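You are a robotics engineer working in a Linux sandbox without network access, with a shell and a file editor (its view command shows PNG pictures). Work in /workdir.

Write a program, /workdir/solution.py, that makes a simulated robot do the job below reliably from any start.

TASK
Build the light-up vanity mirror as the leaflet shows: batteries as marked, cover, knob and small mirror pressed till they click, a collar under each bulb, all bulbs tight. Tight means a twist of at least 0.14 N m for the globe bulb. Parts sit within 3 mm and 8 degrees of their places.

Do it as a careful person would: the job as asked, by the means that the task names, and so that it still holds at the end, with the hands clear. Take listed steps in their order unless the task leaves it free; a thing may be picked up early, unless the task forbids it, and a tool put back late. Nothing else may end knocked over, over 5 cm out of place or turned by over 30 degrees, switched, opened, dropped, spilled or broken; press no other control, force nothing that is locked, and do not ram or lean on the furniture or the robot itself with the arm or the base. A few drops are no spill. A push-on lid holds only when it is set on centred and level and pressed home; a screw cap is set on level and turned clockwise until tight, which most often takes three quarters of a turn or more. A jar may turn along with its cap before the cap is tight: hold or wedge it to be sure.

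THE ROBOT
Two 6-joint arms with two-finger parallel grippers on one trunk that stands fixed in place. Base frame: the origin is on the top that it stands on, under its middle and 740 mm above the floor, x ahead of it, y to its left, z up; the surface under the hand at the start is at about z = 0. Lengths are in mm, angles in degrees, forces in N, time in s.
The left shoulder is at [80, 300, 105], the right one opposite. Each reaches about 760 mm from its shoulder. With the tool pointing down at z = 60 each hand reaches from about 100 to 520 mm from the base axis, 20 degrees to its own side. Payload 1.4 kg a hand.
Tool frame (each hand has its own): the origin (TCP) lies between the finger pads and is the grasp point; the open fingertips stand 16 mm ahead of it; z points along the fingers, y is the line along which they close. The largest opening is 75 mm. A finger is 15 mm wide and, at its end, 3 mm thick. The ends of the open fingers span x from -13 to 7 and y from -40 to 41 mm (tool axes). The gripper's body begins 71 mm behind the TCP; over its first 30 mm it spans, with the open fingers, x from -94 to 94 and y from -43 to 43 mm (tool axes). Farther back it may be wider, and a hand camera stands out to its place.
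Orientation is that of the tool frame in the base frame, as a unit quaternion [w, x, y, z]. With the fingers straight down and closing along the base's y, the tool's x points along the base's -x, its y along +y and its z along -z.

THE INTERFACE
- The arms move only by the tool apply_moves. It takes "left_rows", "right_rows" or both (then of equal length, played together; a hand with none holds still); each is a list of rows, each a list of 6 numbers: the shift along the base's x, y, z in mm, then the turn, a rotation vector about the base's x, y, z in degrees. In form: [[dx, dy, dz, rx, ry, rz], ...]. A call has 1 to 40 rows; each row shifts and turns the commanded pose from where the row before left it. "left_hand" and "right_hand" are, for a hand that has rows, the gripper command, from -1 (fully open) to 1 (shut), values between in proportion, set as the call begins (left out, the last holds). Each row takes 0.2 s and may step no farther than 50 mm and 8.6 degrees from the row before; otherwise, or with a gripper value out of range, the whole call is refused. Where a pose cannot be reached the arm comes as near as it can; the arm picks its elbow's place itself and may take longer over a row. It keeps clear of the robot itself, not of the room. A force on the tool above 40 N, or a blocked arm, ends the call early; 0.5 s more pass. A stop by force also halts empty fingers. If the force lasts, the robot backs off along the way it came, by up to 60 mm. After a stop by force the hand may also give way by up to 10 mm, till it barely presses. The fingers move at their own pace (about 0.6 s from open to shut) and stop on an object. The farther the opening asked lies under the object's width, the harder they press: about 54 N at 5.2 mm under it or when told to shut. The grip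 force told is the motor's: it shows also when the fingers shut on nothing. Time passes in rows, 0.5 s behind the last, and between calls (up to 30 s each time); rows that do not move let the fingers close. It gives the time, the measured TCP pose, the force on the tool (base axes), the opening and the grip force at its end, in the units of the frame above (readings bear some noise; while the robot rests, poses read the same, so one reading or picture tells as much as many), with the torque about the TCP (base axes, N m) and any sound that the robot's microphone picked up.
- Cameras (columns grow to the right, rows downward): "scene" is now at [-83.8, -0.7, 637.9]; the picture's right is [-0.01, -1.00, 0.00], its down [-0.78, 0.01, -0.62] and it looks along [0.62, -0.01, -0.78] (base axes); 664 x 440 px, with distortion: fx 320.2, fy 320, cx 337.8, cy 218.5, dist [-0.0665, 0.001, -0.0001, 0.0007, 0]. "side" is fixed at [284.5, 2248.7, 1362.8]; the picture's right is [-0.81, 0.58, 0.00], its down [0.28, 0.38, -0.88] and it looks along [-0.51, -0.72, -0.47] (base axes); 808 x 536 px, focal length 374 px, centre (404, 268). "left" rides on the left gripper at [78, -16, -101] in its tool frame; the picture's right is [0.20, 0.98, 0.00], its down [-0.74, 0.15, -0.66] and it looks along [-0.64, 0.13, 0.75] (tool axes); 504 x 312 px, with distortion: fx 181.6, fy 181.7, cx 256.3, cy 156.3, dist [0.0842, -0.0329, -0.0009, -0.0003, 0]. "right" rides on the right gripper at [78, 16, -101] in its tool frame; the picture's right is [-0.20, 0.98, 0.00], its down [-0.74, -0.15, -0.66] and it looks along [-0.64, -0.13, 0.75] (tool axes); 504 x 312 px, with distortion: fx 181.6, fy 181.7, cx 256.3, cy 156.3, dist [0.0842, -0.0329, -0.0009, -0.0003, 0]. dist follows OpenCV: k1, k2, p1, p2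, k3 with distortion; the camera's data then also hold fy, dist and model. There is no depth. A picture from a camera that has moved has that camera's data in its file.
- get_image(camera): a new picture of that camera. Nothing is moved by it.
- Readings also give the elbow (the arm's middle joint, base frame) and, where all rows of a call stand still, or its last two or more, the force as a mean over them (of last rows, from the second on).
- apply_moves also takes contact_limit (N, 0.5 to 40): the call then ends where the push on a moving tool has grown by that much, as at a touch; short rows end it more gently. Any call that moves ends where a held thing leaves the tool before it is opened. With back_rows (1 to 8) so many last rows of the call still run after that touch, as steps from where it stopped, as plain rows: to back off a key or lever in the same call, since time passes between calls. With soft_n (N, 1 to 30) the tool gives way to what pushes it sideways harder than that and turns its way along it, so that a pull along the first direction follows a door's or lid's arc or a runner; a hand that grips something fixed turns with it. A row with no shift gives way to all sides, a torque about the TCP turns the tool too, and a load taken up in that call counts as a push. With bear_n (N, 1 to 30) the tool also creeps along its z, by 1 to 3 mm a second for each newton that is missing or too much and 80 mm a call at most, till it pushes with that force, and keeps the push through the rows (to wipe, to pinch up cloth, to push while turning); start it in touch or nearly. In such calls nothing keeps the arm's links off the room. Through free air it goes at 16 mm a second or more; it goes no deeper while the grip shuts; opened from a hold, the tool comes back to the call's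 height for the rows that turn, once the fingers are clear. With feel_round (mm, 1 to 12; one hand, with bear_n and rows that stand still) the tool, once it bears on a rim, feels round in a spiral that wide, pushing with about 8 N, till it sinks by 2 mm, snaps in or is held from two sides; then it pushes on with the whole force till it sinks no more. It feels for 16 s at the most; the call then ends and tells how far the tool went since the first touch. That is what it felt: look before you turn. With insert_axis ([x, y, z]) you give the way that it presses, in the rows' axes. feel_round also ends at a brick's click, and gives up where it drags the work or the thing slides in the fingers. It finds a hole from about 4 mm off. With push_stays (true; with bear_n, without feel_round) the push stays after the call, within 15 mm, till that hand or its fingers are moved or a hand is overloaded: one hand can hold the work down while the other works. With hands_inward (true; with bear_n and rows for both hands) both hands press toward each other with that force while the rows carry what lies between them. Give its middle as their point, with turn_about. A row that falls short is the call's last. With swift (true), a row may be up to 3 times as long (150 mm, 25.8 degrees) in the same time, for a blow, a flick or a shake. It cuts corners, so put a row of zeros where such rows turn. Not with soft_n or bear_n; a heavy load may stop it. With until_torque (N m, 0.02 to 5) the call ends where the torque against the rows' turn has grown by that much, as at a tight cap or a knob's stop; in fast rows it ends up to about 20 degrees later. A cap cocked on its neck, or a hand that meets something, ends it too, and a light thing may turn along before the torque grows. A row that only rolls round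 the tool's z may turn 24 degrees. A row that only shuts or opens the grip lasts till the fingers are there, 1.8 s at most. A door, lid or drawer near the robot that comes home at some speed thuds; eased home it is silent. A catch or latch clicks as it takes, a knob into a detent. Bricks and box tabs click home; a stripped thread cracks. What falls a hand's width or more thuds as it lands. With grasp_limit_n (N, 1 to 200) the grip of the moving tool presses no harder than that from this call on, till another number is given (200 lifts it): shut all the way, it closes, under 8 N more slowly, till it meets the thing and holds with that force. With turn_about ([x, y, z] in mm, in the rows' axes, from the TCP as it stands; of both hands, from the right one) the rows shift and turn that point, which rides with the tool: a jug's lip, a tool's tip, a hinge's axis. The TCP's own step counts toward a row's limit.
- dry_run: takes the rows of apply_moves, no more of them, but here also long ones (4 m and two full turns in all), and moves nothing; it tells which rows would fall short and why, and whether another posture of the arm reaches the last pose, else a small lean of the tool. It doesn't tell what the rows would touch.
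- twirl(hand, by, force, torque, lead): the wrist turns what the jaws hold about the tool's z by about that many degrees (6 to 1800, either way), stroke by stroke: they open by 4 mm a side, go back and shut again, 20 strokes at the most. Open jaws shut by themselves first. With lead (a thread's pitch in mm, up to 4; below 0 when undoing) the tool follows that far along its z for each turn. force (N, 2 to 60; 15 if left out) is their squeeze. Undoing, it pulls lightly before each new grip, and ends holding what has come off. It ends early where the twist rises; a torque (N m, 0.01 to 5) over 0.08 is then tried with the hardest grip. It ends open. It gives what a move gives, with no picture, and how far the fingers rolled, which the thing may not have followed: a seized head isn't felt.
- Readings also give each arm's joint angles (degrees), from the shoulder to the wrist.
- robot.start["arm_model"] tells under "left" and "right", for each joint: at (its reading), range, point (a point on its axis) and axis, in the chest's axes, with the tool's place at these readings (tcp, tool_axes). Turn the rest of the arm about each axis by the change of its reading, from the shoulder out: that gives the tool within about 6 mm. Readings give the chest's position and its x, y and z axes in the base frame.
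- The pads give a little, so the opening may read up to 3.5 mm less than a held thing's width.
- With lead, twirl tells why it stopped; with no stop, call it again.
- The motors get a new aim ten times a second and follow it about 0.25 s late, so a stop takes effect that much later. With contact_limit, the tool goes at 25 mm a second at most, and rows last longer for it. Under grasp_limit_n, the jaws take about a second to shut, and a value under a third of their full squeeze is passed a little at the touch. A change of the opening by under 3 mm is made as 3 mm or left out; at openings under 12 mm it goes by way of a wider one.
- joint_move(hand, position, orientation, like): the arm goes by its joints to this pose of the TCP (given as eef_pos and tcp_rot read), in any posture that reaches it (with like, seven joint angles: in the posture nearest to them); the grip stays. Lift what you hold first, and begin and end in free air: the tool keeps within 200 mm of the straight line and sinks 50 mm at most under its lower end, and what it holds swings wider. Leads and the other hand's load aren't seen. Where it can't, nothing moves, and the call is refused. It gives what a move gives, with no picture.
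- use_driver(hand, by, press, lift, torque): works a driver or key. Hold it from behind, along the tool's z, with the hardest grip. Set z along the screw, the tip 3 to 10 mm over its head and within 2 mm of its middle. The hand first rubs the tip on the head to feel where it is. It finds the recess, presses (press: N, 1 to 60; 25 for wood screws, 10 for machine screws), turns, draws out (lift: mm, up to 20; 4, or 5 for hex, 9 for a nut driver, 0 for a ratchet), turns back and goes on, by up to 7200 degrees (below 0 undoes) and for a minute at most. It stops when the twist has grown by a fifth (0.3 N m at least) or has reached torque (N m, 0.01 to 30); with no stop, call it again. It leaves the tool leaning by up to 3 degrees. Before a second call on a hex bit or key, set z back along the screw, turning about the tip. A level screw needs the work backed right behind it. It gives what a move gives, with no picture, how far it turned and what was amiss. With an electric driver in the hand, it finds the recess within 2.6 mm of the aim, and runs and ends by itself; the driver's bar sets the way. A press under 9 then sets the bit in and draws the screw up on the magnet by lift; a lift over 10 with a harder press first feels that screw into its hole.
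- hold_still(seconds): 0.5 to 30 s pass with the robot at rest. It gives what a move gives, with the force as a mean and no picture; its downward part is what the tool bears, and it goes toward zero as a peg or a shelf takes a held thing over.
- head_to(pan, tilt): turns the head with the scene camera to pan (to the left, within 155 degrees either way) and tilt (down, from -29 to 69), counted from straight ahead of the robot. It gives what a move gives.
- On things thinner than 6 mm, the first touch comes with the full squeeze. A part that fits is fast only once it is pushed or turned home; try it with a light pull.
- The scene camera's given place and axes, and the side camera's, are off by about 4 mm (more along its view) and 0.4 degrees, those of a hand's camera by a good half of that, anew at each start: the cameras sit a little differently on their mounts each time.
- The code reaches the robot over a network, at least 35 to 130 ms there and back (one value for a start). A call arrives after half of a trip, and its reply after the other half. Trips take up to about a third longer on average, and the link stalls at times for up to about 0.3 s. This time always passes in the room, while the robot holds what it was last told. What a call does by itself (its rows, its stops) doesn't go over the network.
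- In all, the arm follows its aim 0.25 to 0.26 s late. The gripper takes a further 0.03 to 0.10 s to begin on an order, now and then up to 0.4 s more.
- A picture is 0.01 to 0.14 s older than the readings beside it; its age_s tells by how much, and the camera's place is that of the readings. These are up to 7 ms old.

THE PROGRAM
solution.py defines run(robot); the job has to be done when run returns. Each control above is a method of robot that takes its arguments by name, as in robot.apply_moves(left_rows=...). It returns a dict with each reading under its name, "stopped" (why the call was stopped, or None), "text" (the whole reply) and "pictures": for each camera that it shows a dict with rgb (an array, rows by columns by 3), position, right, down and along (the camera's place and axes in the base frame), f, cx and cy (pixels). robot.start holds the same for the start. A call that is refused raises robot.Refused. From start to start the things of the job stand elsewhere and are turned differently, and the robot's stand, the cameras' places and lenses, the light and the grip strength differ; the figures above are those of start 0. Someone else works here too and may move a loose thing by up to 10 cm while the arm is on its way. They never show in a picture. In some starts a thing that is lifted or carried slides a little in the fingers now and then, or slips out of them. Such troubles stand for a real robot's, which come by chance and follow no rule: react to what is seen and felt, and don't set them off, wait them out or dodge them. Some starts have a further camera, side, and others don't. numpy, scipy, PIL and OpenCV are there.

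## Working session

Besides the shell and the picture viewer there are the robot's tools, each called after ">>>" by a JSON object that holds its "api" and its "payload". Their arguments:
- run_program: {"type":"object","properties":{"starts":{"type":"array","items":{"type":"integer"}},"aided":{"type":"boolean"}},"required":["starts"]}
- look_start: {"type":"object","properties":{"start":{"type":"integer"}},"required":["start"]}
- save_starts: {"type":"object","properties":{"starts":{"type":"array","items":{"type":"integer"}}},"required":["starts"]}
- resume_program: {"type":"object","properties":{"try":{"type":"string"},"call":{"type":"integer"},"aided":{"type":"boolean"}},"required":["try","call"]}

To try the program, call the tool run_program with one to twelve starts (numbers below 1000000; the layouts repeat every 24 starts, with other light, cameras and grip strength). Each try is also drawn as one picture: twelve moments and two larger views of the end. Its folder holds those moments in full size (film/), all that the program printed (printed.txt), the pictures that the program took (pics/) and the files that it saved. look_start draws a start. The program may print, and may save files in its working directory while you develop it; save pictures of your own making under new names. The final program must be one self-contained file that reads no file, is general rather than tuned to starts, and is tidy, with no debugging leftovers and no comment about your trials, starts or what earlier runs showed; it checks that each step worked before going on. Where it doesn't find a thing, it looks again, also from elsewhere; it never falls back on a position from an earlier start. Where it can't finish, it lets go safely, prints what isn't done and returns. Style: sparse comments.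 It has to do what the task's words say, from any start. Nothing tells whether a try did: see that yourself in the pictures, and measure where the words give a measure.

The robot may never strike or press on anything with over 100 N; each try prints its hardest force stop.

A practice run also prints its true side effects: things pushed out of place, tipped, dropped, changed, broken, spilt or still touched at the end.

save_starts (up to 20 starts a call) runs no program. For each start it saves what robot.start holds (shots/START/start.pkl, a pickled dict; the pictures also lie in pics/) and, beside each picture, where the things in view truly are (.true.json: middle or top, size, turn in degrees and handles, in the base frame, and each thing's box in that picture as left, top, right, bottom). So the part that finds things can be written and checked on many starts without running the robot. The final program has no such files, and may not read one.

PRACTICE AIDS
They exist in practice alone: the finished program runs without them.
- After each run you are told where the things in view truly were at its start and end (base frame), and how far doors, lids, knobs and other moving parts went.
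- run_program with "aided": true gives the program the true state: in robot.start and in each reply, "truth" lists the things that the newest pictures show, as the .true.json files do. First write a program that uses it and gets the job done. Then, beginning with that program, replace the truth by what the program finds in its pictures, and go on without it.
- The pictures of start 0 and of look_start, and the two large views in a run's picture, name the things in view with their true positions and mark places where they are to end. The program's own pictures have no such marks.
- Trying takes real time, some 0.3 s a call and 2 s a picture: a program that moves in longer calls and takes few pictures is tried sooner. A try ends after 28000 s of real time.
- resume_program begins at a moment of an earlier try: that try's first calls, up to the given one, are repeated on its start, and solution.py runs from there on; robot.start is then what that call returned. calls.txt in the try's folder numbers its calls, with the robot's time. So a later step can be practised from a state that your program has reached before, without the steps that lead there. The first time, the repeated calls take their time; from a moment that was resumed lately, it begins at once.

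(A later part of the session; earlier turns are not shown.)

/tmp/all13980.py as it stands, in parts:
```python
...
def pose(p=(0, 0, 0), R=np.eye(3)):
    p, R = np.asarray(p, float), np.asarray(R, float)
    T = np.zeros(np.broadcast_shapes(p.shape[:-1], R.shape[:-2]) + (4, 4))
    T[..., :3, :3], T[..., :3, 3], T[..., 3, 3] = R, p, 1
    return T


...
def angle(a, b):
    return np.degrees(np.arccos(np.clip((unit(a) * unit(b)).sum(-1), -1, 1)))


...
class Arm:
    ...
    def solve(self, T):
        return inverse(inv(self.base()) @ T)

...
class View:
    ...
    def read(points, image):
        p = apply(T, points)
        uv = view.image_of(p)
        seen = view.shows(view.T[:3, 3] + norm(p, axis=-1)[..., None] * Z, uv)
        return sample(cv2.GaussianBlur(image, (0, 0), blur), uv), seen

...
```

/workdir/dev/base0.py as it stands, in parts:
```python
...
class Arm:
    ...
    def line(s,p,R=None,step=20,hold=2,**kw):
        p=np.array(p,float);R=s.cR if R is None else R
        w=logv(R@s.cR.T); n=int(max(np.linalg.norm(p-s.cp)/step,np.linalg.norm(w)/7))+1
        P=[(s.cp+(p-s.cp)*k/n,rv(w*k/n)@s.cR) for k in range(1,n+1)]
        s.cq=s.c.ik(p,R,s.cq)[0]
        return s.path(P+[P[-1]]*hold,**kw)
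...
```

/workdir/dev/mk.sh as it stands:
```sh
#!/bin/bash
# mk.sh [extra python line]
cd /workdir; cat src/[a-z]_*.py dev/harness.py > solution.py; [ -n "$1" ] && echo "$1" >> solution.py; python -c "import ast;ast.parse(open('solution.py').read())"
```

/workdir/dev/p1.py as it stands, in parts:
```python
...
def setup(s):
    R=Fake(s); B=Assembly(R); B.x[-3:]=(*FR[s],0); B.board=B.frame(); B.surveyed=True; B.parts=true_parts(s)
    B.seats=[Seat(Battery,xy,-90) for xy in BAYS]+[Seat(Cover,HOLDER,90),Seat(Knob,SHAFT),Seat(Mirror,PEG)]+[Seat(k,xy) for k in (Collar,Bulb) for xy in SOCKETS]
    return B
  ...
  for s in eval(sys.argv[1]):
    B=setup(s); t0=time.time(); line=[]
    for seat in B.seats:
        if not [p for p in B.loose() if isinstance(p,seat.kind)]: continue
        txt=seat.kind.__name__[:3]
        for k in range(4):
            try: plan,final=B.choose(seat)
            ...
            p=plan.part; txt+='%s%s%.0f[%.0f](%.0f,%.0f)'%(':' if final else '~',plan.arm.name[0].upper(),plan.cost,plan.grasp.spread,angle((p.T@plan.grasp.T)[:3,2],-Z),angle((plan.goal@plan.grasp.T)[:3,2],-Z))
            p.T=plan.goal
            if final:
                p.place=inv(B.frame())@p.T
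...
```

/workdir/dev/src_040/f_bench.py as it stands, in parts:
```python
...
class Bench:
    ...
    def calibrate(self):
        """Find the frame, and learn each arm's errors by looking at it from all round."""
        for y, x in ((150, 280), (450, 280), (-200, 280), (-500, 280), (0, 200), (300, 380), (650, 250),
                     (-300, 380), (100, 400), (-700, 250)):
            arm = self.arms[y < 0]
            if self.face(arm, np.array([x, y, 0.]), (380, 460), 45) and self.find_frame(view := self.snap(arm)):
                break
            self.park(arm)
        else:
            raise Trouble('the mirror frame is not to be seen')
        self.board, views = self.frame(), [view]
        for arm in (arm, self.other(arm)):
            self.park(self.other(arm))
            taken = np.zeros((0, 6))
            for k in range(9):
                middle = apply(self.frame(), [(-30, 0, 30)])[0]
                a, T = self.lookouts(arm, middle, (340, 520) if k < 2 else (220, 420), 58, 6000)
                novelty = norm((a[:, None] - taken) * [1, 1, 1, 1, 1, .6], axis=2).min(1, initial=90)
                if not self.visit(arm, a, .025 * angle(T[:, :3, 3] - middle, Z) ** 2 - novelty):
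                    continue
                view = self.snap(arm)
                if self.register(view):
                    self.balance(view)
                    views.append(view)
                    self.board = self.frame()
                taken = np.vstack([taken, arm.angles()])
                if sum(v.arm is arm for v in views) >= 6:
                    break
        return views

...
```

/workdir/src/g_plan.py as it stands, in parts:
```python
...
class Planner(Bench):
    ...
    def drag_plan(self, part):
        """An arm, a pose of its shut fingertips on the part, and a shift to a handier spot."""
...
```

```bash
cd /workdir; cat /tmp/bash_jobs.1000/2a38caf041a4/rc 2>/dev/null; cat /tmp/p1a.txt /tmp/p1b.txt; ps aux | grep p1.py | head -3; diff -r src dev/src_040
```

```text
0
0 74s Bat~R27[34](10,10):R17[34](10,10) Bat~R27[34](14,10):L21[34](0,0) Bul~L44[24](14,0):L28[60](33,40)s155/9 Bul~R31[60](14,0):R26[60](33,40)s155/9 Bul~L41[49](14,0):L26[60](33,40)s155/9 Bul~R31[60](5,15):R26[60](33,40)s155/9
2 72s Bat:R38[34](14,10) Bul:L33[60](23,55)s155/17 Bul~R37[60](14,14):R30[60](33,40)s155/9 Bul~L32[60](14,0):L27[60](33,40)s155/9 Bul:R38[50](3,50)s155/9 Bul~R65[35](30,31):R27[60](33,40)s155/9
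4 126s Bat~R21[34](0,10):L21[34](0,0) Bat~R27[34](10,10):R20[34](10,14) Bat!~R92[60](20,0):L27[34](14,10) Bul~R30[60](0,0):R26[60](33,40)s155/9 Bul:R43[50](22,45)s155/0 Bul~R37[49](4,15):R26[60](33,40)s155/9
6 62s Bat~R30[34](14,10):L19[34](10,10) Bul~L33[60](0,0):L30[60](38,35)s155/17 Bul~L49[49](14,15):L27[60](33,40)s155/9 Bul~R41[49](14,14):R27[60](33,40)s155/9
8 50s Bat~R55[70](20,0):L35[34](0,0) Bul~L48[24](0,0):L29[60](33,40)s155/9 Bul:R34[60](27,50)s155/9 Bul~L32[60](14,14):L27[60](38,35)s155/9 Bul~R44[49](14,0):R26[60](33,40)s155/9
10 78s Bat~R31[70](0,0):R18[34](10,14) Bat~R37[70](10,0):L21[34](0,0) Bul~L44[49](14,15):L27[60](33,40)s155/9 Bul~R30[60](0,0):R26[60](33,40)s155/9 Bul~L35[60](20,15):L26[60](33,40)s155/9 Bul~L36[60](14,14):R30[60](18,55)s155/9
12 86s Bat:R43[34](10,10) Bat~R34[34](14,10):L23[34](0,0) Bul~R33[60](14,0):R27[60](33,40)s155/17 Bul~L38[49](0,0):L28[60](33,40)s155/9 Bul~R30[60](14,0):R26[60](33,40)s155/9 Bul~L33[60](14,15):L27[60](33,40)s155/0 Bul~L58[60](14,19):R30[60](18,55)s155/9
1 64s Bat~R21[34](0,10):L19[34](10,0) Bat~R44[70](10,10):L22[34](10,10) Bat~R45[34](10,10):L24[34](10,0) Bul~L47[49](0,0):L30[60](33,40)s155/9 Bul~L54[49](27,26):L30[60](38,35)s155/9 Bul~R36[60](14,15):L32[60](23,50)s155/9
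3 46s Bat~R30[34](14,10):R20[34](14,14) Bul~R40[49](14,0):R27[60](33,40)s155/25 Bul~L32[60](14,14):L28[60](33,40)s155/9 Bul~L33[60](0,0):R31[60](18,55)s155/9
5 71s Bat:R38[34](10,10) Bul:L34[60](31,35)s155/17 Bul~L32[60](14,0):L27[60](33,40)s155/9 Bul~R46[24](0,0):R27[60](33,40)s155/9 Bul~R35[60](14,19):L29[60](23,50)s155/9 Bul~R31[60](14,0):R26[60](33,40)s155/9
7 37s Bat:R41[34](22,20) Col~R13[64](0,0):L4[64](0,0) Bul:R36[60](24,50)s155/9 Bul~L36[60](14,14):R29[60](23,50)s155/9
9 85s Bat~R30[34](14,10):L18[34](10,0) Bat~R53[25](10,0):L20[34](10,14) Bul~L33[60](14,0):L28[60](33,40)s155/9 Bul~R46[24](14,14):R26[60](33,40)s155/17 Bul~L30[60](0,0):L26[60](33,40)s155/9 Bul~R44[60](28,28):R30[60](18,55)s155/9
11 66s Bat~R19[34](0,0):L17[34](0,0) Col~R11[64](0,0):L4[64](0,0) Bul~R31[60](0,0):R27[60](33,40)s140/25 Bul:L33[60](19,55)s155/9 Bul~R31[60](14,14):R26[60](33,40)s155/17 Bul~L44[60](28,28):L27[60](33,40)s155/9 Bul~L37[60](5,15):L28[60](38,35)s155/9
13 22s Bat~R40[70](20,0):R19[34](10,0) Bul:R35[50](7,40)s155/9 Bul~L32[60](14,0):L27[60](33,40)s155/9
15 58s Bat~R29[34](10,0):L18[34](10,0) Bat~R31[34](10,10):L18[34](10,14) Col~R13[64](10,10):L4[64](0,0) Bul:L35[60](23,55)s155/9 Bul~R56[49](20,15):L30[60](23,50)s155/9 Bul~R40[49](14,0):R27[60](33,40)s155/9
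17 67s Bat:L34[34](10,10) Bat~R45[70](0,0):L18[34](10,14) Bul~L42[60](28,28):R27[60](28,45)s155/9 Bul~L33[60](0,0):L32[60](33,40)s155/9 Bul~L30[60](0,0):R26[60](33,40)s155/9 Bul~L42[49](20,15):L28[60](33,40)s155/9 Bul~L36[60](14,0):L28[60](33,40)s155/9
agent    14123  0.0  0.0   4320  2652 ?        S    04:37   0:00 grep p1.py
diff -r src/e_parts.py dev/src_040/e_parts.py
86,88d85
<     def far_grasps(self):
<         return []
< 
164,171d160
< 
<     def far_grasps(self):
<         """Far off only a few slants reach, but the globe can be pinched from any side that spares the neck."""
<         spin, pitch, roll = combinations(range(0, 360, 10), range(29, 60, 3), range(-120, 121, 15))
<         G = pose(R=self.T[:3, :3].T) @ turn(Z, spin) @ turn(Y, -pitch) @ DOWN @ turn(Z, roll) @ pose((-1.6, 0, -10.5))
<         finger = FINGER + [0, 20, 0, 0]
<         spare = clearance(carried(G, np.vstack([finger, finger * [1, -1, 1, 1]])), self.shape[1:], False)
<         return [Grasp(G[spare > -2], 16 - 3 * np.minimum(spare[spare > -2], 2), 40, 51)]
diff -r src/g_plan.py dev/src_040/g_plan.py
34,35c34
<                    + .008 * angle(T[ok][:, :3, 2], -Z) ** 2 + .02 * abs(a[ok][:, 5])
<                    + 12 * stretch(a[ok]) + 250 * np.maximum(0, stretch(a[ok]) - .2) ** 2)
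---
>                    + .008 * angle(T[ok][:, :3, 2], -Z) ** 2 + .02 * abs(a[ok][:, 5]) + 12 * stretch(a[ok]))
57,60c56,57
<         options, families = [], part.grasps(later is None)
<         if later is not None and (part.failures or norm((start - arm.foot)[:2, 3]) > 580):
<             families += part.far_grasps()
<         for family in families:
---
>         options = []
>         for family in part.grasps(later is None):
diff -r src/h_hands.py dev/src_040/h_hands.py
16c16
<         """Joint angles as near to this height over T as the arm reaches; ease trades height for a bent arm."""
---
>         """Joint angles as near to this height over T as the arm reaches; ease trades height for margin."""
22,23c22
<         merit = heights + ease * (np.minimum(margin, 9) - 60 * np.maximum(.3, stretch(a)))
<         return a[np.where(margin > 1, merit, -np.inf).argmax()]
---
>         return a[np.where(margin > 1, heights + ease * np.minimum(margin, 9), 0).argmax()]
26,31c25
<         a, T = arm.angles(), arm.tool()
<         if stretch(a) < .5 and any(arm.margin(arm.solve(lift(T, h))) > 1 for h in (10, height)):
<             arm.learn(self.go(arm, arm.tool(self.above(arm, T, height, lift)), step))
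<         else:
<             # At the end of its reach the arm can still swing up about the shoulder.
<             arm.glide([a + height / jacobian(a)[2, 1] * np.eye(6)[1]], step, rest=1)
---
>         arm.learn(self.go(arm, arm.tool(self.above(arm, arm.tool(), height, lift)), step))
69,70d62
<         if view.vagueness() > .3:
<             self.suspects.append(before[:3, 3])
103,106d94
<             if 3 < short < 12 and stretch(arm.read) > 0:
<                 # Far out, the shoulder's friction alone can hold the hand up.
<                 self.go(arm, raised(T, -short), 4)
<                 short = gap(arm.tool(), T)[2]
165,167d152
<         tool = raised(tool, lowest(place) - lowest(tool @ part.T) + .5)
<         nearer = pose(np.outer(range(0, 41, 4), unit((arm.foot - tool)[:3, 3] * [1, 1, 0]))) @ tool
<         tool = nearer[np.all([arm.margin(arm.solve(raised(nearer, h))) > 1 for h in (0, 10)], 0).argmax()]
169c154
<         self.go(arm, tool, 5)
---
>         self.go(arm, raised(tool, lowest(place) - lowest(tool @ part.T) + .5), 5)
368,372c353
<         # The arm's error changes with its posture, so it is measured anew on the way down.
<         for height in (25, 0):
<             self.go(arm, inv(arm.fix) @ raised(poses()[0], height), 8)
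<             arm.fix = np.eye(4)
<             self.sight(arm, False)
---
>         self.go(arm, inv(arm.fix) @ poses()[0], 8)
376c357,358
<             self.sight(arm, False)
---
>             if count > 8:
>                 self.sight(arm, False)
diff -r src/i_job.py dev/src_040/i_job.py
43c43
<             if parts[0].failures > (2 if parts[0].stem else 1):
---
>             if parts[0].failures > 1:
```

```bash
cd /workdir; cp dev/solution_040.py solution.py; (timeout 540 python dev/p1.py "[18,14,16,20]" > /tmp/p1a.txt &  timeout 540 python dev/p1.py "[23,19,21,22]" > /tmp/p1b.txt; wait); cat /tmp/p1a.txt /tmp/p1b.txt
```

```text
18 29s Bat~L28[70](0,0):L15[34](10,10) Cov!!!!FAIL[] Bul~L49[60](31,28):L32[60](33,40)s135/33
14 126s Bat~R32[34](10,10):L17[34](0,0) Bul~R35[60](14,0):R27[60](33,40)s135/25 Bul~L30[60](0,0):L28[60](33,40)s155/9 Bul:L39[50](29,45)s155/17 Bul~L39[49](14,14):L26[60](38,35)s155/9 Bul~R68[35](33,31):R26[60](33,40)s155/9
16 78s Bat~R28[34](14,10):L18[34](10,0) Bul~L34[60](14,0):L31[60](33,40)s155/9 Bul~L49[49](29,0):L28[60](33,40)s155/9 Bul~R66[49](20,14):R27[60](28,45)s155/9 Bul~L30[60](5,15):L26[60](38,35)s155/9 Bul~R39[49](14,0):R25[60](33,40)s155/9
20 102s Bat~R29[34](10,10):L19[34](0,0) Bat~R38[70](10,0):L20[34](0,0) Bul~L46[49](20,15):L31[60](28,45)s155/9 Bul~R31[60](14,0):R26[60](33,40)s155/9 Bul~L33[60](5,15):L26[60](33,40)s155/9 Bul!~R75[51](32,17):R28[60](33,40)s155/9
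23 16s Cov:L65[50](38,38) Col!!!!FAIL[]
19 67s Bat~R23[34](0,10):R22[34](14,14) Bul~L43[24](0,0):L28[60](38,35)s155/9 Bul~R30[60](14,0):R26[60](33,40)s155/9 Bul~L30[60](14,0):L26[60](38,35)s155/9 Bul~R30[60](5,15):R25[60](33,40)s155/9
21 114s Bat~R26[34](10,10):L19[34](0,0) Bat~R51[70](10,0):L21[34](0,0) Bul:L37[50](34,40)s155/9 Bul~R30[60](0,0):R26[60](33,40)s155/9 Bul~L63[24](0,0):L26[60](38,35)s155/9 Bul~L56[60](9,32):R31[60](18,55)s155/9
22 95s Bat:R42[34](22,28) Bat~R36[34](10,10):L19[34](0,0) Bul~L47[49](14,0):L30[60](33,40)s155/9 Bul~R46[49](20,15):R34[60](18,55)s140/25 Bul~L31[60](0,0):L28[60](38,35)s155/9 Bul~R43[49](14,0):R26[60](33,40)s155/17 Bul~L55[49](33,15):L26[60](33,40)s155/9
```

```bash
cd /workdir; python - <<'E'
s=open('dev/p1.py').read()
s=s.replace("""    B=setup(s); t0=time.time(); line=[]
""","""    B=setup(s); t0=time.time(); line=[]
    def drag(part):
        arm,T,shift=B.drag_plan(part); line.append('DRAG%s%s t%.0f J3 %.0f'%(part.T[:2,3].round(),shift[:2].round(),angle(T[:3,2],-Z),arm.solve(T)[2])); part.T=pose(shift)@part.T
    B.drag=drag
""").replace("range(4):","range(9):").replace("            p.T=plan.goal\n","            j=plan.arm.solve(p.T@plan.grasp.T)[2]; txt+='J%.0f'%j if j<-40 else ''\n            p.T=plan.goal\n")
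open('dev/p1.py','w').write(s)
E
(timeout 540 python dev/p1.py "[18,23]" > /tmp/p1a.txt &  SRC=dev/src_040 timeout 540 python dev/p1.py "[18,23]" > /tmp/p1b.txt; wait); cat /tmp/p1a.txt; echo; cat /tmp/p1b.txt
```

```text
18 11s Bat~L28[70](0,0):L15[34](10,10) DRAG[389. 928.][-55. -95.] t40 J3 -39 Cov!!:L162[41](38,38)J-52 Bul:L34[60](32,45)s150/17
23 50s Cov:L65[50](38,38) DRAG[461. 849.][-110.    0.] t40 J3 -47 Col!!:L81[55](45,45) Bul~L47[35](0,0):L31[60](33,40)s135/33 Bul~L34[60](0,0):L27[60](33,40)s155/9 Bul~L33[60](0,0):L30[60](33,40)s150/17 Bul~L90[51](47,47)J-43:L29[60](28,45)s155/9

18 11s Bat~L28[70](0,0):L15[34](10,10) DRAG[389. 928.][-55. -95.] t36 J3 -53 Cov!!:L145[41](38,38)J-52 Bul:L34[60](32,45)s150/17
23 72s Cov:L65[50](38,38) DRAG[461. 849.][-110.    0.] t40 J3 -47 Col!!:L72[64](38,38)J-51 Bul~L47[35](0,0):L31[60](33,40)s135/33 Bul~L34[60](0,0):L27[60](33,40)s155/9 Bul~L33[60](0,0):L30[60](33,40)s150/17 DRAG[480. 798.][-103.   38.] t36 J3 -43 Bul!!~L72[60](42,43)J-41:L38[50](27,50)s155/9
```

```bash
cd /workdir; dev/mk.sh "MAXT=70"
```

```text
(no output)
```

>>> {"api": "run_program", "payload": {"starts": [119,114]}}

```text
start 119: the program ran to its end; ended at 2703 s after 1320 calls; force stops 1, the hardest at 40 N; side effects: none; picture: runs/047_start119/film.png
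truly, at the start (base frame, mm): bulb collar middle [58.0, 744.0, 9.0], turned -106.0 degrees; bulb collar middle [461.0, 849.0, 17.0], turned -84.0 degrees; bulb collar middle [316.0, 835.0, 17.0], turned -179.0 degrees; bulb collar middle [170.0, 193.0, 17.0], turned 175.0 degrees; bulb collar middle [285.0, 202.0, 17.0], turned -90.0 degrees; bulb collar middle [493.0, 253.0, 17.0], turned -11.0 degrees; globe bulb middle [132.0, 876.0, 17.0], turned -73.0 degrees; globe bulb middle [380.0, 905.0, 25.0], turned 165.0 degrees; globe bulb middle [472.0, 788.0, 25.0], turned 50.0 degrees; globe bulb middle [492.0, 193.0, 25.0], turned 89.0 degrees; globe bulb middle [425.0, 170.0, 25.0], turned -166.0 degrees; globe bulb middle [408.0, 252.0, 25.0], turned 73.0 degrees; battery middle [320.0, 127.0, 15.0], turned 84.0 degrees; battery middle [253.0, 86.0, 15.0], turned 84.0 degrees; battery middle [337.0, 60.0, 11.0], turned 117.0 degrees; battery cover middle [250.0, 926.0, 18.0], turned -89.0 degrees
truly, at the end (base frame, mm): bulb collar middle [392.0, 382.0, 39.0], turned -46.0 degrees; bulb collar middle [250.0, 380.0, 39.0], turned -137.0 degrees; bulb collar middle [321.0, 381.0, 39.0], turned 166.0 degrees; bulb collar middle [388.0, 657.0, 39.0], turned 132.0 degrees; bulb collar middle [247.0, 655.0, 39.0], turned -179.0 degrees; bulb collar middle [317.0, 657.0, 39.0], turned -127.0 degrees; globe bulb middle [250.0, 380.0, 65.0], turned -105.0 degrees; globe bulb middle [247.0, 656.0, 65.0], turned -114.0 degrees; globe bulb middle [321.0, 381.0, 65.0], turned -141.0 degrees; globe bulb middle [318.0, 657.0, 65.0], turned -99.0 degrees; globe bulb middle [389.0, 658.0, 65.0], turned -86.0 degrees; globe bulb middle [392.0, 382.0, 65.0], turned -133.0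 degrees; battery cover middle [193.0, 549.0, 40.0], turned -89.0 degrees; dimmer knob middle [195.0, 402.0, 39.0], turned 138.0 degrees; magnifying mirror middle [272.0, 456.0, 40.0], turned -110.0 degrees; mirror frame middle [294.0, 518.0, 29.0], turned -89.0 degrees
trying again: the left arm was stopped: stopped in row 7 (left hand): the held thing left the tool; the commanded pose is now the measured one
trying again: the left arm was stopped: stopped in row 3 (left hand): the force on the tool passed its limit at 40 N (the readings are from after the stop); the commanded pose is now the measured one
trying again: the battery is not home
trying again: the collar lies otherwise
trying again: the collar lies otherwise
trying again: no collar could be taken
trying again: no collar could be taken
trying again: no hold on the collar
trying again: the collar is gone
trying again: no hold on the collar
trying again: no hold on the collar
trying again: out of reach
the mirror is built

start 114: the program ran to its end; ended at 2876 s after 1525 calls; force stops 0; side effects: none; picture: runs/047_start114/film.png
truly, at the start (base frame, mm): bulb collar middle [67.0, 759.0, 9.0], turned 116.0 degrees; bulb collar middle [280.0, 806.0, 17.0], turned -141.0 degrees; bulb collar middle [465.0, 819.0, 17.0], turned 179.0 degrees; bulb collar middle [178.0, 219.0, 17.0], turned -171.0 degrees; bulb collar middle [329.0, 67.0, 14.0], turned -13.0 degrees; bulb collar middle [505.0, 163.0, 17.0], turned -82.0 degrees; globe bulb middle [58.0, 911.0, 17.0], turned -14.0 degrees; globe bulb middle [410.0, 863.0, 25.0], turned -6.0 degrees; globe bulb middle [409.0, 789.0, 24.0], turned -27.0 degrees; globe bulb middle [468.0, 253.0, 25.0], turned -82.0 degrees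; globe bulb middle [369.0, 280.0, 44.0], turned -101.0 degrees; globe bulb middle [388.0, 195.0, 25.0], turned -107.0 degrees; battery middle [173.0, 85.0, 15.0], turned 37.0 degrees; battery middle [323.0, 210.0, 15.0], turned 88.0 degrees; battery middle [327.0, 144.0, 15.0], turned -6.0 degrees; battery cover middle [389.0, 928.0, 18.0], turned -177.0 degrees
truly, at the end (base frame, mm): bulb collar middle [391.0, 382.0, 39.0], turned 84.0 degrees; bulb collar middle [249.0, 657.0, 39.0], turned 120.0 degrees; bulb collar middle [250.0, 382.0, 39.0], turned 143.0 degrees; bulb collar middle [392.0, 657.0, 39.0], turned -155.0 degrees; bulb collar middle [321.0, 657.0, 39.0], turned -104.0 degrees; bulb collar middle [320.0, 382.0, 39.0], turned -22.0 degrees; globe bulb middle [250.0, 382.0, 65.0], turned -168.0 degrees; globe bulb middle [250.0, 658.0, 65.0], turned -37.0 degrees; globe bulb middle [321.0, 382.0, 65.0], turned -84.0 degrees; globe bulb middle [392.0, 382.0, 65.0], turned -106.0 degrees; globe bulb middle [392.0, 658.0, 65.0], turned -27.0 degrees; globe bulb middle [321.0, 658.0, 65.0], turned -78.0 degrees; battery cover middle [195.0, 552.0, 40.0], turned -90.0 degrees; dimmer knob middle [195.0, 405.0, 39.0], turned 127.0 degrees; magnifying mirror middle [273.0, 458.0, 40.0], turned -16.0 degrees; mirror frame middle [295.0, 520.0, 29.0], turned -90.0 degrees
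trying again: no cover could be taken
trying again: no cover could be taken
trying again: no cover could be taken
trying again: the cover lies otherwise
trying again: the cover lies otherwise
trying again: no cover could be taken
trying again: the small mirror is not home
trying again: the small mirror does not go in
trying again: the small mirror does not go in
trying again: no collar could be taken
trying again: no collar could be taken
trying again: no collar could be taken
trying again: no collar could be taken
trying again: the bulb lies otherwise
the mirror is built
```

```bash
cd /workdir; cp dev/solution_040.py solution.py; cut -c1-240 runs/047_start119/log.txt | awk '/== seat 3/{exit} {print}' | tail -90
```

```text
  spot 76 0.84 [  26.6 -393.8   14.9] t2 
  spot 78 0.81 [  26.3 -393.3   15.3] t2 
  shut 13.8 z 27.0 [ 0.5 -0.3  1.2]
  weigh 83 [ 1.4 -0.2 -3.6  0.2  0.1 -0.1] 0.70 12.9
  sight 85 [-101.8  -28.2   70.5] lean 0.5  | 57/100 0.81
  sight 87 [-100.2  -27.3   58.4] lean 0.5  | 52/91 0.79
    peck 3 [-100.  -28.   49.] -> [-98.9 -28.   49.6 -89.8   0.9] [-2.7, -1.7, 4.8]
    peck 2 [-100.   -29.    49.6] -> [-99.8 -29.7  43.9 -90.2   1.3] [-0.2, -1.3, 1.5]
    go [-100.1  -29.8   43.3  -89.9    0.1] [1.3, 1.9, 5.1]
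  sight 94 [-100.2  -29.3   42.3] lean 2.5  | 45/81 0.47
   call 96 apply_moves {'heard': 'snap'}
  press clicked 2 [-99.4 -29.7  37.4 -89.8   2. ]
MB 392
== seat 1 battery call 101 clock 251.3 frame [289.8 511.   -1. ]
PLAN battery left cost 16 spread 34 tilts 10 10 [ -41.2 -434.5   15.1   84.2    0.6] -> [-100.   32.   37.] 0s call 101
  spot 105 0.75 [ -38.8 -432.8   17.5] t3 
  spot 107 0.73 [ -39.2 -432.6   18. ] t2 
  shut 13.4 z 32.5 [-0.1 -0.6  2.4]
  weigh 112 [-0.4  0.   0.9 -0.2 -0.3 -0.6] 0.72 12.8
  sight 114 [-100.1   32.5   71.1] lean 0.2  | 79/115 0.76
  sight 116 [-99.3  32.   59.6] lean 1.3  | 72/106 0.69
    peck 2 [-100.   32.   49.] -> [-100.1   32.    49.7  -89.8    0.5] [-1.7, -2.9, 4.9]
    peck 2 [-100.    31.    49.6] -> [-100.5   30.2   44.3  -90.1    0.9] [-0.4, -2.9, 0.0]
    go [-99.7  30.5  43.1 -90.2   0.4] [1.9, 2.2, 4.9]
  sight 122 [-100.2   31.5   41.8] lean 2.1  | 61/99 0.41
   call 124 apply_moves {'heard': 'snap'}
  press clicked 2 [-99.   31.   38.1 -90.1   1.9]
== seat 2 battery call 129 clock 298.4 frame [289.6 510.8  -1. ]
PLAN battery left cost 27 spread 34 tilts 14 22 [  41.4 -458.7   14.6  118.7    0.2] -> [-100.   92.   37.] 0s call 129
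  spot 133 0.73 [  46.3 -461.9    7.3] t9 
  spot 135 0.68 [  47.2 -462.2    5. ] t6 
  shut 13.4 z 20.9 [-0.3 -0.9  1.6]
   call 139 apply_moves {'stopped in row 7 (left hand)': 'the held thing left the tool; the commanded pose is now the measured one'}
PRINT trying again: the left arm was stopped: stopped in row 7 (left hand): the held thing left the tool; the commanded pose is now the measured one
  resync right [-0.7 -0.3  0.4  0.1 -0.1 -0.4] lead [-0.1 -0.1 -0.1  0.4 -0.1 -0.2] 0.9s
SCAN 93 call 149 sma75(133,-432,15) bat47(40,-462,4) bul43(137,-353,41) col26(-6,-325,17)
PLAN battery left cost 32 spread 34 tilts 10 22 [  40.5 -461.6    7.4  109.8    0.1] -> [-100.   92.   37.] 0s call 149
  spot 153 0.66 [  38.  -461.3    9.8] t10 
  spot 155 0.84 [  37.9 -461.5   10.2] t11 
  shut 13.4 z 23.0 [-1.6  1.9  0.3]
  weigh 160 [-0.2  0.4 -3.1 -0.3 -0.2 -0.4] 0.84 12.8
  sight 162 [-98.9  92.   71.5] lean 0.7  | 96/110 0.76
  sight 164 [-99.8  91.6  56.6] lean 0.0  | 94/109 0.78
    peck 3 [-100.   92.   49.] -> [-99.2  91.3  43.1 -90.   20. ] [-2.5, -1.5, 1.9]
    go [-99.9  91.9  41.9 -89.8  19.9] [-1.1, 2.9, 5.6]
  sight 169 [-100.1   91.2   43.6] lean 4.8  | 82/105 0.48
    peck 2 [-100.    92.5   49. ] -> [-100.5   93.7   52.   -90.2   20.1] [-2.0, -3.8, 5.6]
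    peck 2 [-100.5   90.    51.5] -> [-100.5   89.5   50.2  -89.9   20. ] [-0.3, -2.7, 3.1]
    go [-98.8  90.3  46.5 -89.9  20.6] [0.3, -0.3, 6.4]
  sight 176 [-99.4  91.4  46.9] lean 1.8  | 88/107 0.42
    peck 2 [-100.5   90.5   51.5] -> [-100.8   88.4   47.2  -89.8   19.8] [-1.4, -2.0, 0.2]
    go [-99.7  88.4  46.7 -90.   20.3] [0.4, 3.5, 6.6]
  sight 181 [-100.8   88.6   48.6] lean 3.9  | 86/107 0.70
    peck 4 [-100.    90.5   51.5] -> [-99.9  88.7  49.5 -90.   19.7] [0.3, -1.9, 3.4]
    go [-99.7  89.5  48.3 -89.7  20.9] [-0.7, 0.1, 8.2]
  sight 188 [-98.9  89.6  47.3] lean 4.6  | 85/108 0.70
  sight 192 [-100.    91.3   60. ] lean 3.9  | 87/107 0.74
    peck 2 [-100.5   90.5   51.5] -> [-101.5   89.2   48.8  -89.8   19.6] [-1.4, -1.9, 3.8]
    go [-101.2   90.3   47.4  -90.    21.1] [-1.2, 1.0, 7.8]
  sight 196 [-100.8   90.3   47.2] lean 4.7  | 54/102 0.67
    peck 3 [-100.    90.5   51.5] -> [-102.4   90.7   48.6  -89.8   19.9] [-1.3, -3.6, 3.0]
    go [-101.2   91.1   47.3  -89.9   21.1] [-1.2, -0.3, 8.2]
  sight 202 [-101.6   91.    48.1] lean 2.3  | 61/104 0.56
    peck 6 [-100.    91.    51.5] -> [-101.    92.1   45.7  -90.1   19.3] [0.4, -2.2, 0.4]
    go [-101.    93.    42.6  -89.9   20.2] [0.3, -1.0, 6.0]
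  sight 211 [-101.1   93.9   43.3] lean 2.6  | 60/100 0.44
  press NO CLICK 6 [-100.4   93.8   44.1  -89.9   21.3]
  sight 219 [-100.9   93.6   42.9] lean 1.9  | 63/97 0.56
  confirm 224 True 0.64 [0.8 1.2 1.7] 0.4 
   call 230 apply_moves {'heard': 'snap', 'stopped in row 3 (left hand)': 'the force on the tool passed its limit at 40 N (the readings are from after the stop); the commanded pose is now the measured one'}
PRINT trying again: the left arm was stopped: stopped in row 3 (left hand): the force on the tool passed its limit at 40 N (the readings are from after the stop); the commanded pose is now the measured one
  resync left [ 0.1 -0.1 -0.6  0.5  0.2  0.3] lead [ 0.1 -0.7 -0.5  0.5  0.3  0.1] 0.9s
  confirm 237 True 0.41 [-0.9 -0.3  0.2] 0.3 
  press NO CLICK 6 tips
  press NO CLICK 6 tips
PRINT trying again: the battery is not home
PLAN battery left cost 25 spread 34 tilts 10 0 [-100.2   92.1   41.   -90.    20. ] -> [-100.   92.   37.] 0s call 269
  resync left [-0.4  0.   0.  -0.   0.  -0.1] lead [-0.1 -0.3 -0.8  0.3 -0.5  0.5] 1.2s
  spot 273 0.80 [-98.9  95.6  28.6] t20 
  spot 275 0.61 [-99.5  93.5  35.3] t20 
  shut 13.4 z 48.5 [-0.9 -0.6  1. ]
   call 279 apply_moves {'heard': 'pop'}
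  weigh 280 [ 0.3  0.5  1.7 -0.1  5.4 -0.3] 0.83 12.8
  sight 282 [-99.8  91.9  69.3] lean 1.3  | 87/95 0.86
  sight 284 [-98.2  89.9  58.9] lean 2.9  | 78/85 0.71
    peck 2 [-100.   92.   49.] -> [-100.3   92.5   43.3  -89.7    9.3] [0.5, -1.4, -0.1]
    go [-101.2   92.7   42.4  -90.     9.9] [0.9, 2.8, 4.7]
  sight 288 [-100.    92.9   41.1] lean 0.4  | 69/76 0.49
   call 290 apply_moves {'heard': 'snap'}
  press clicked 2 [-100.5   92.2   35.8  -90.5    9.8]
```

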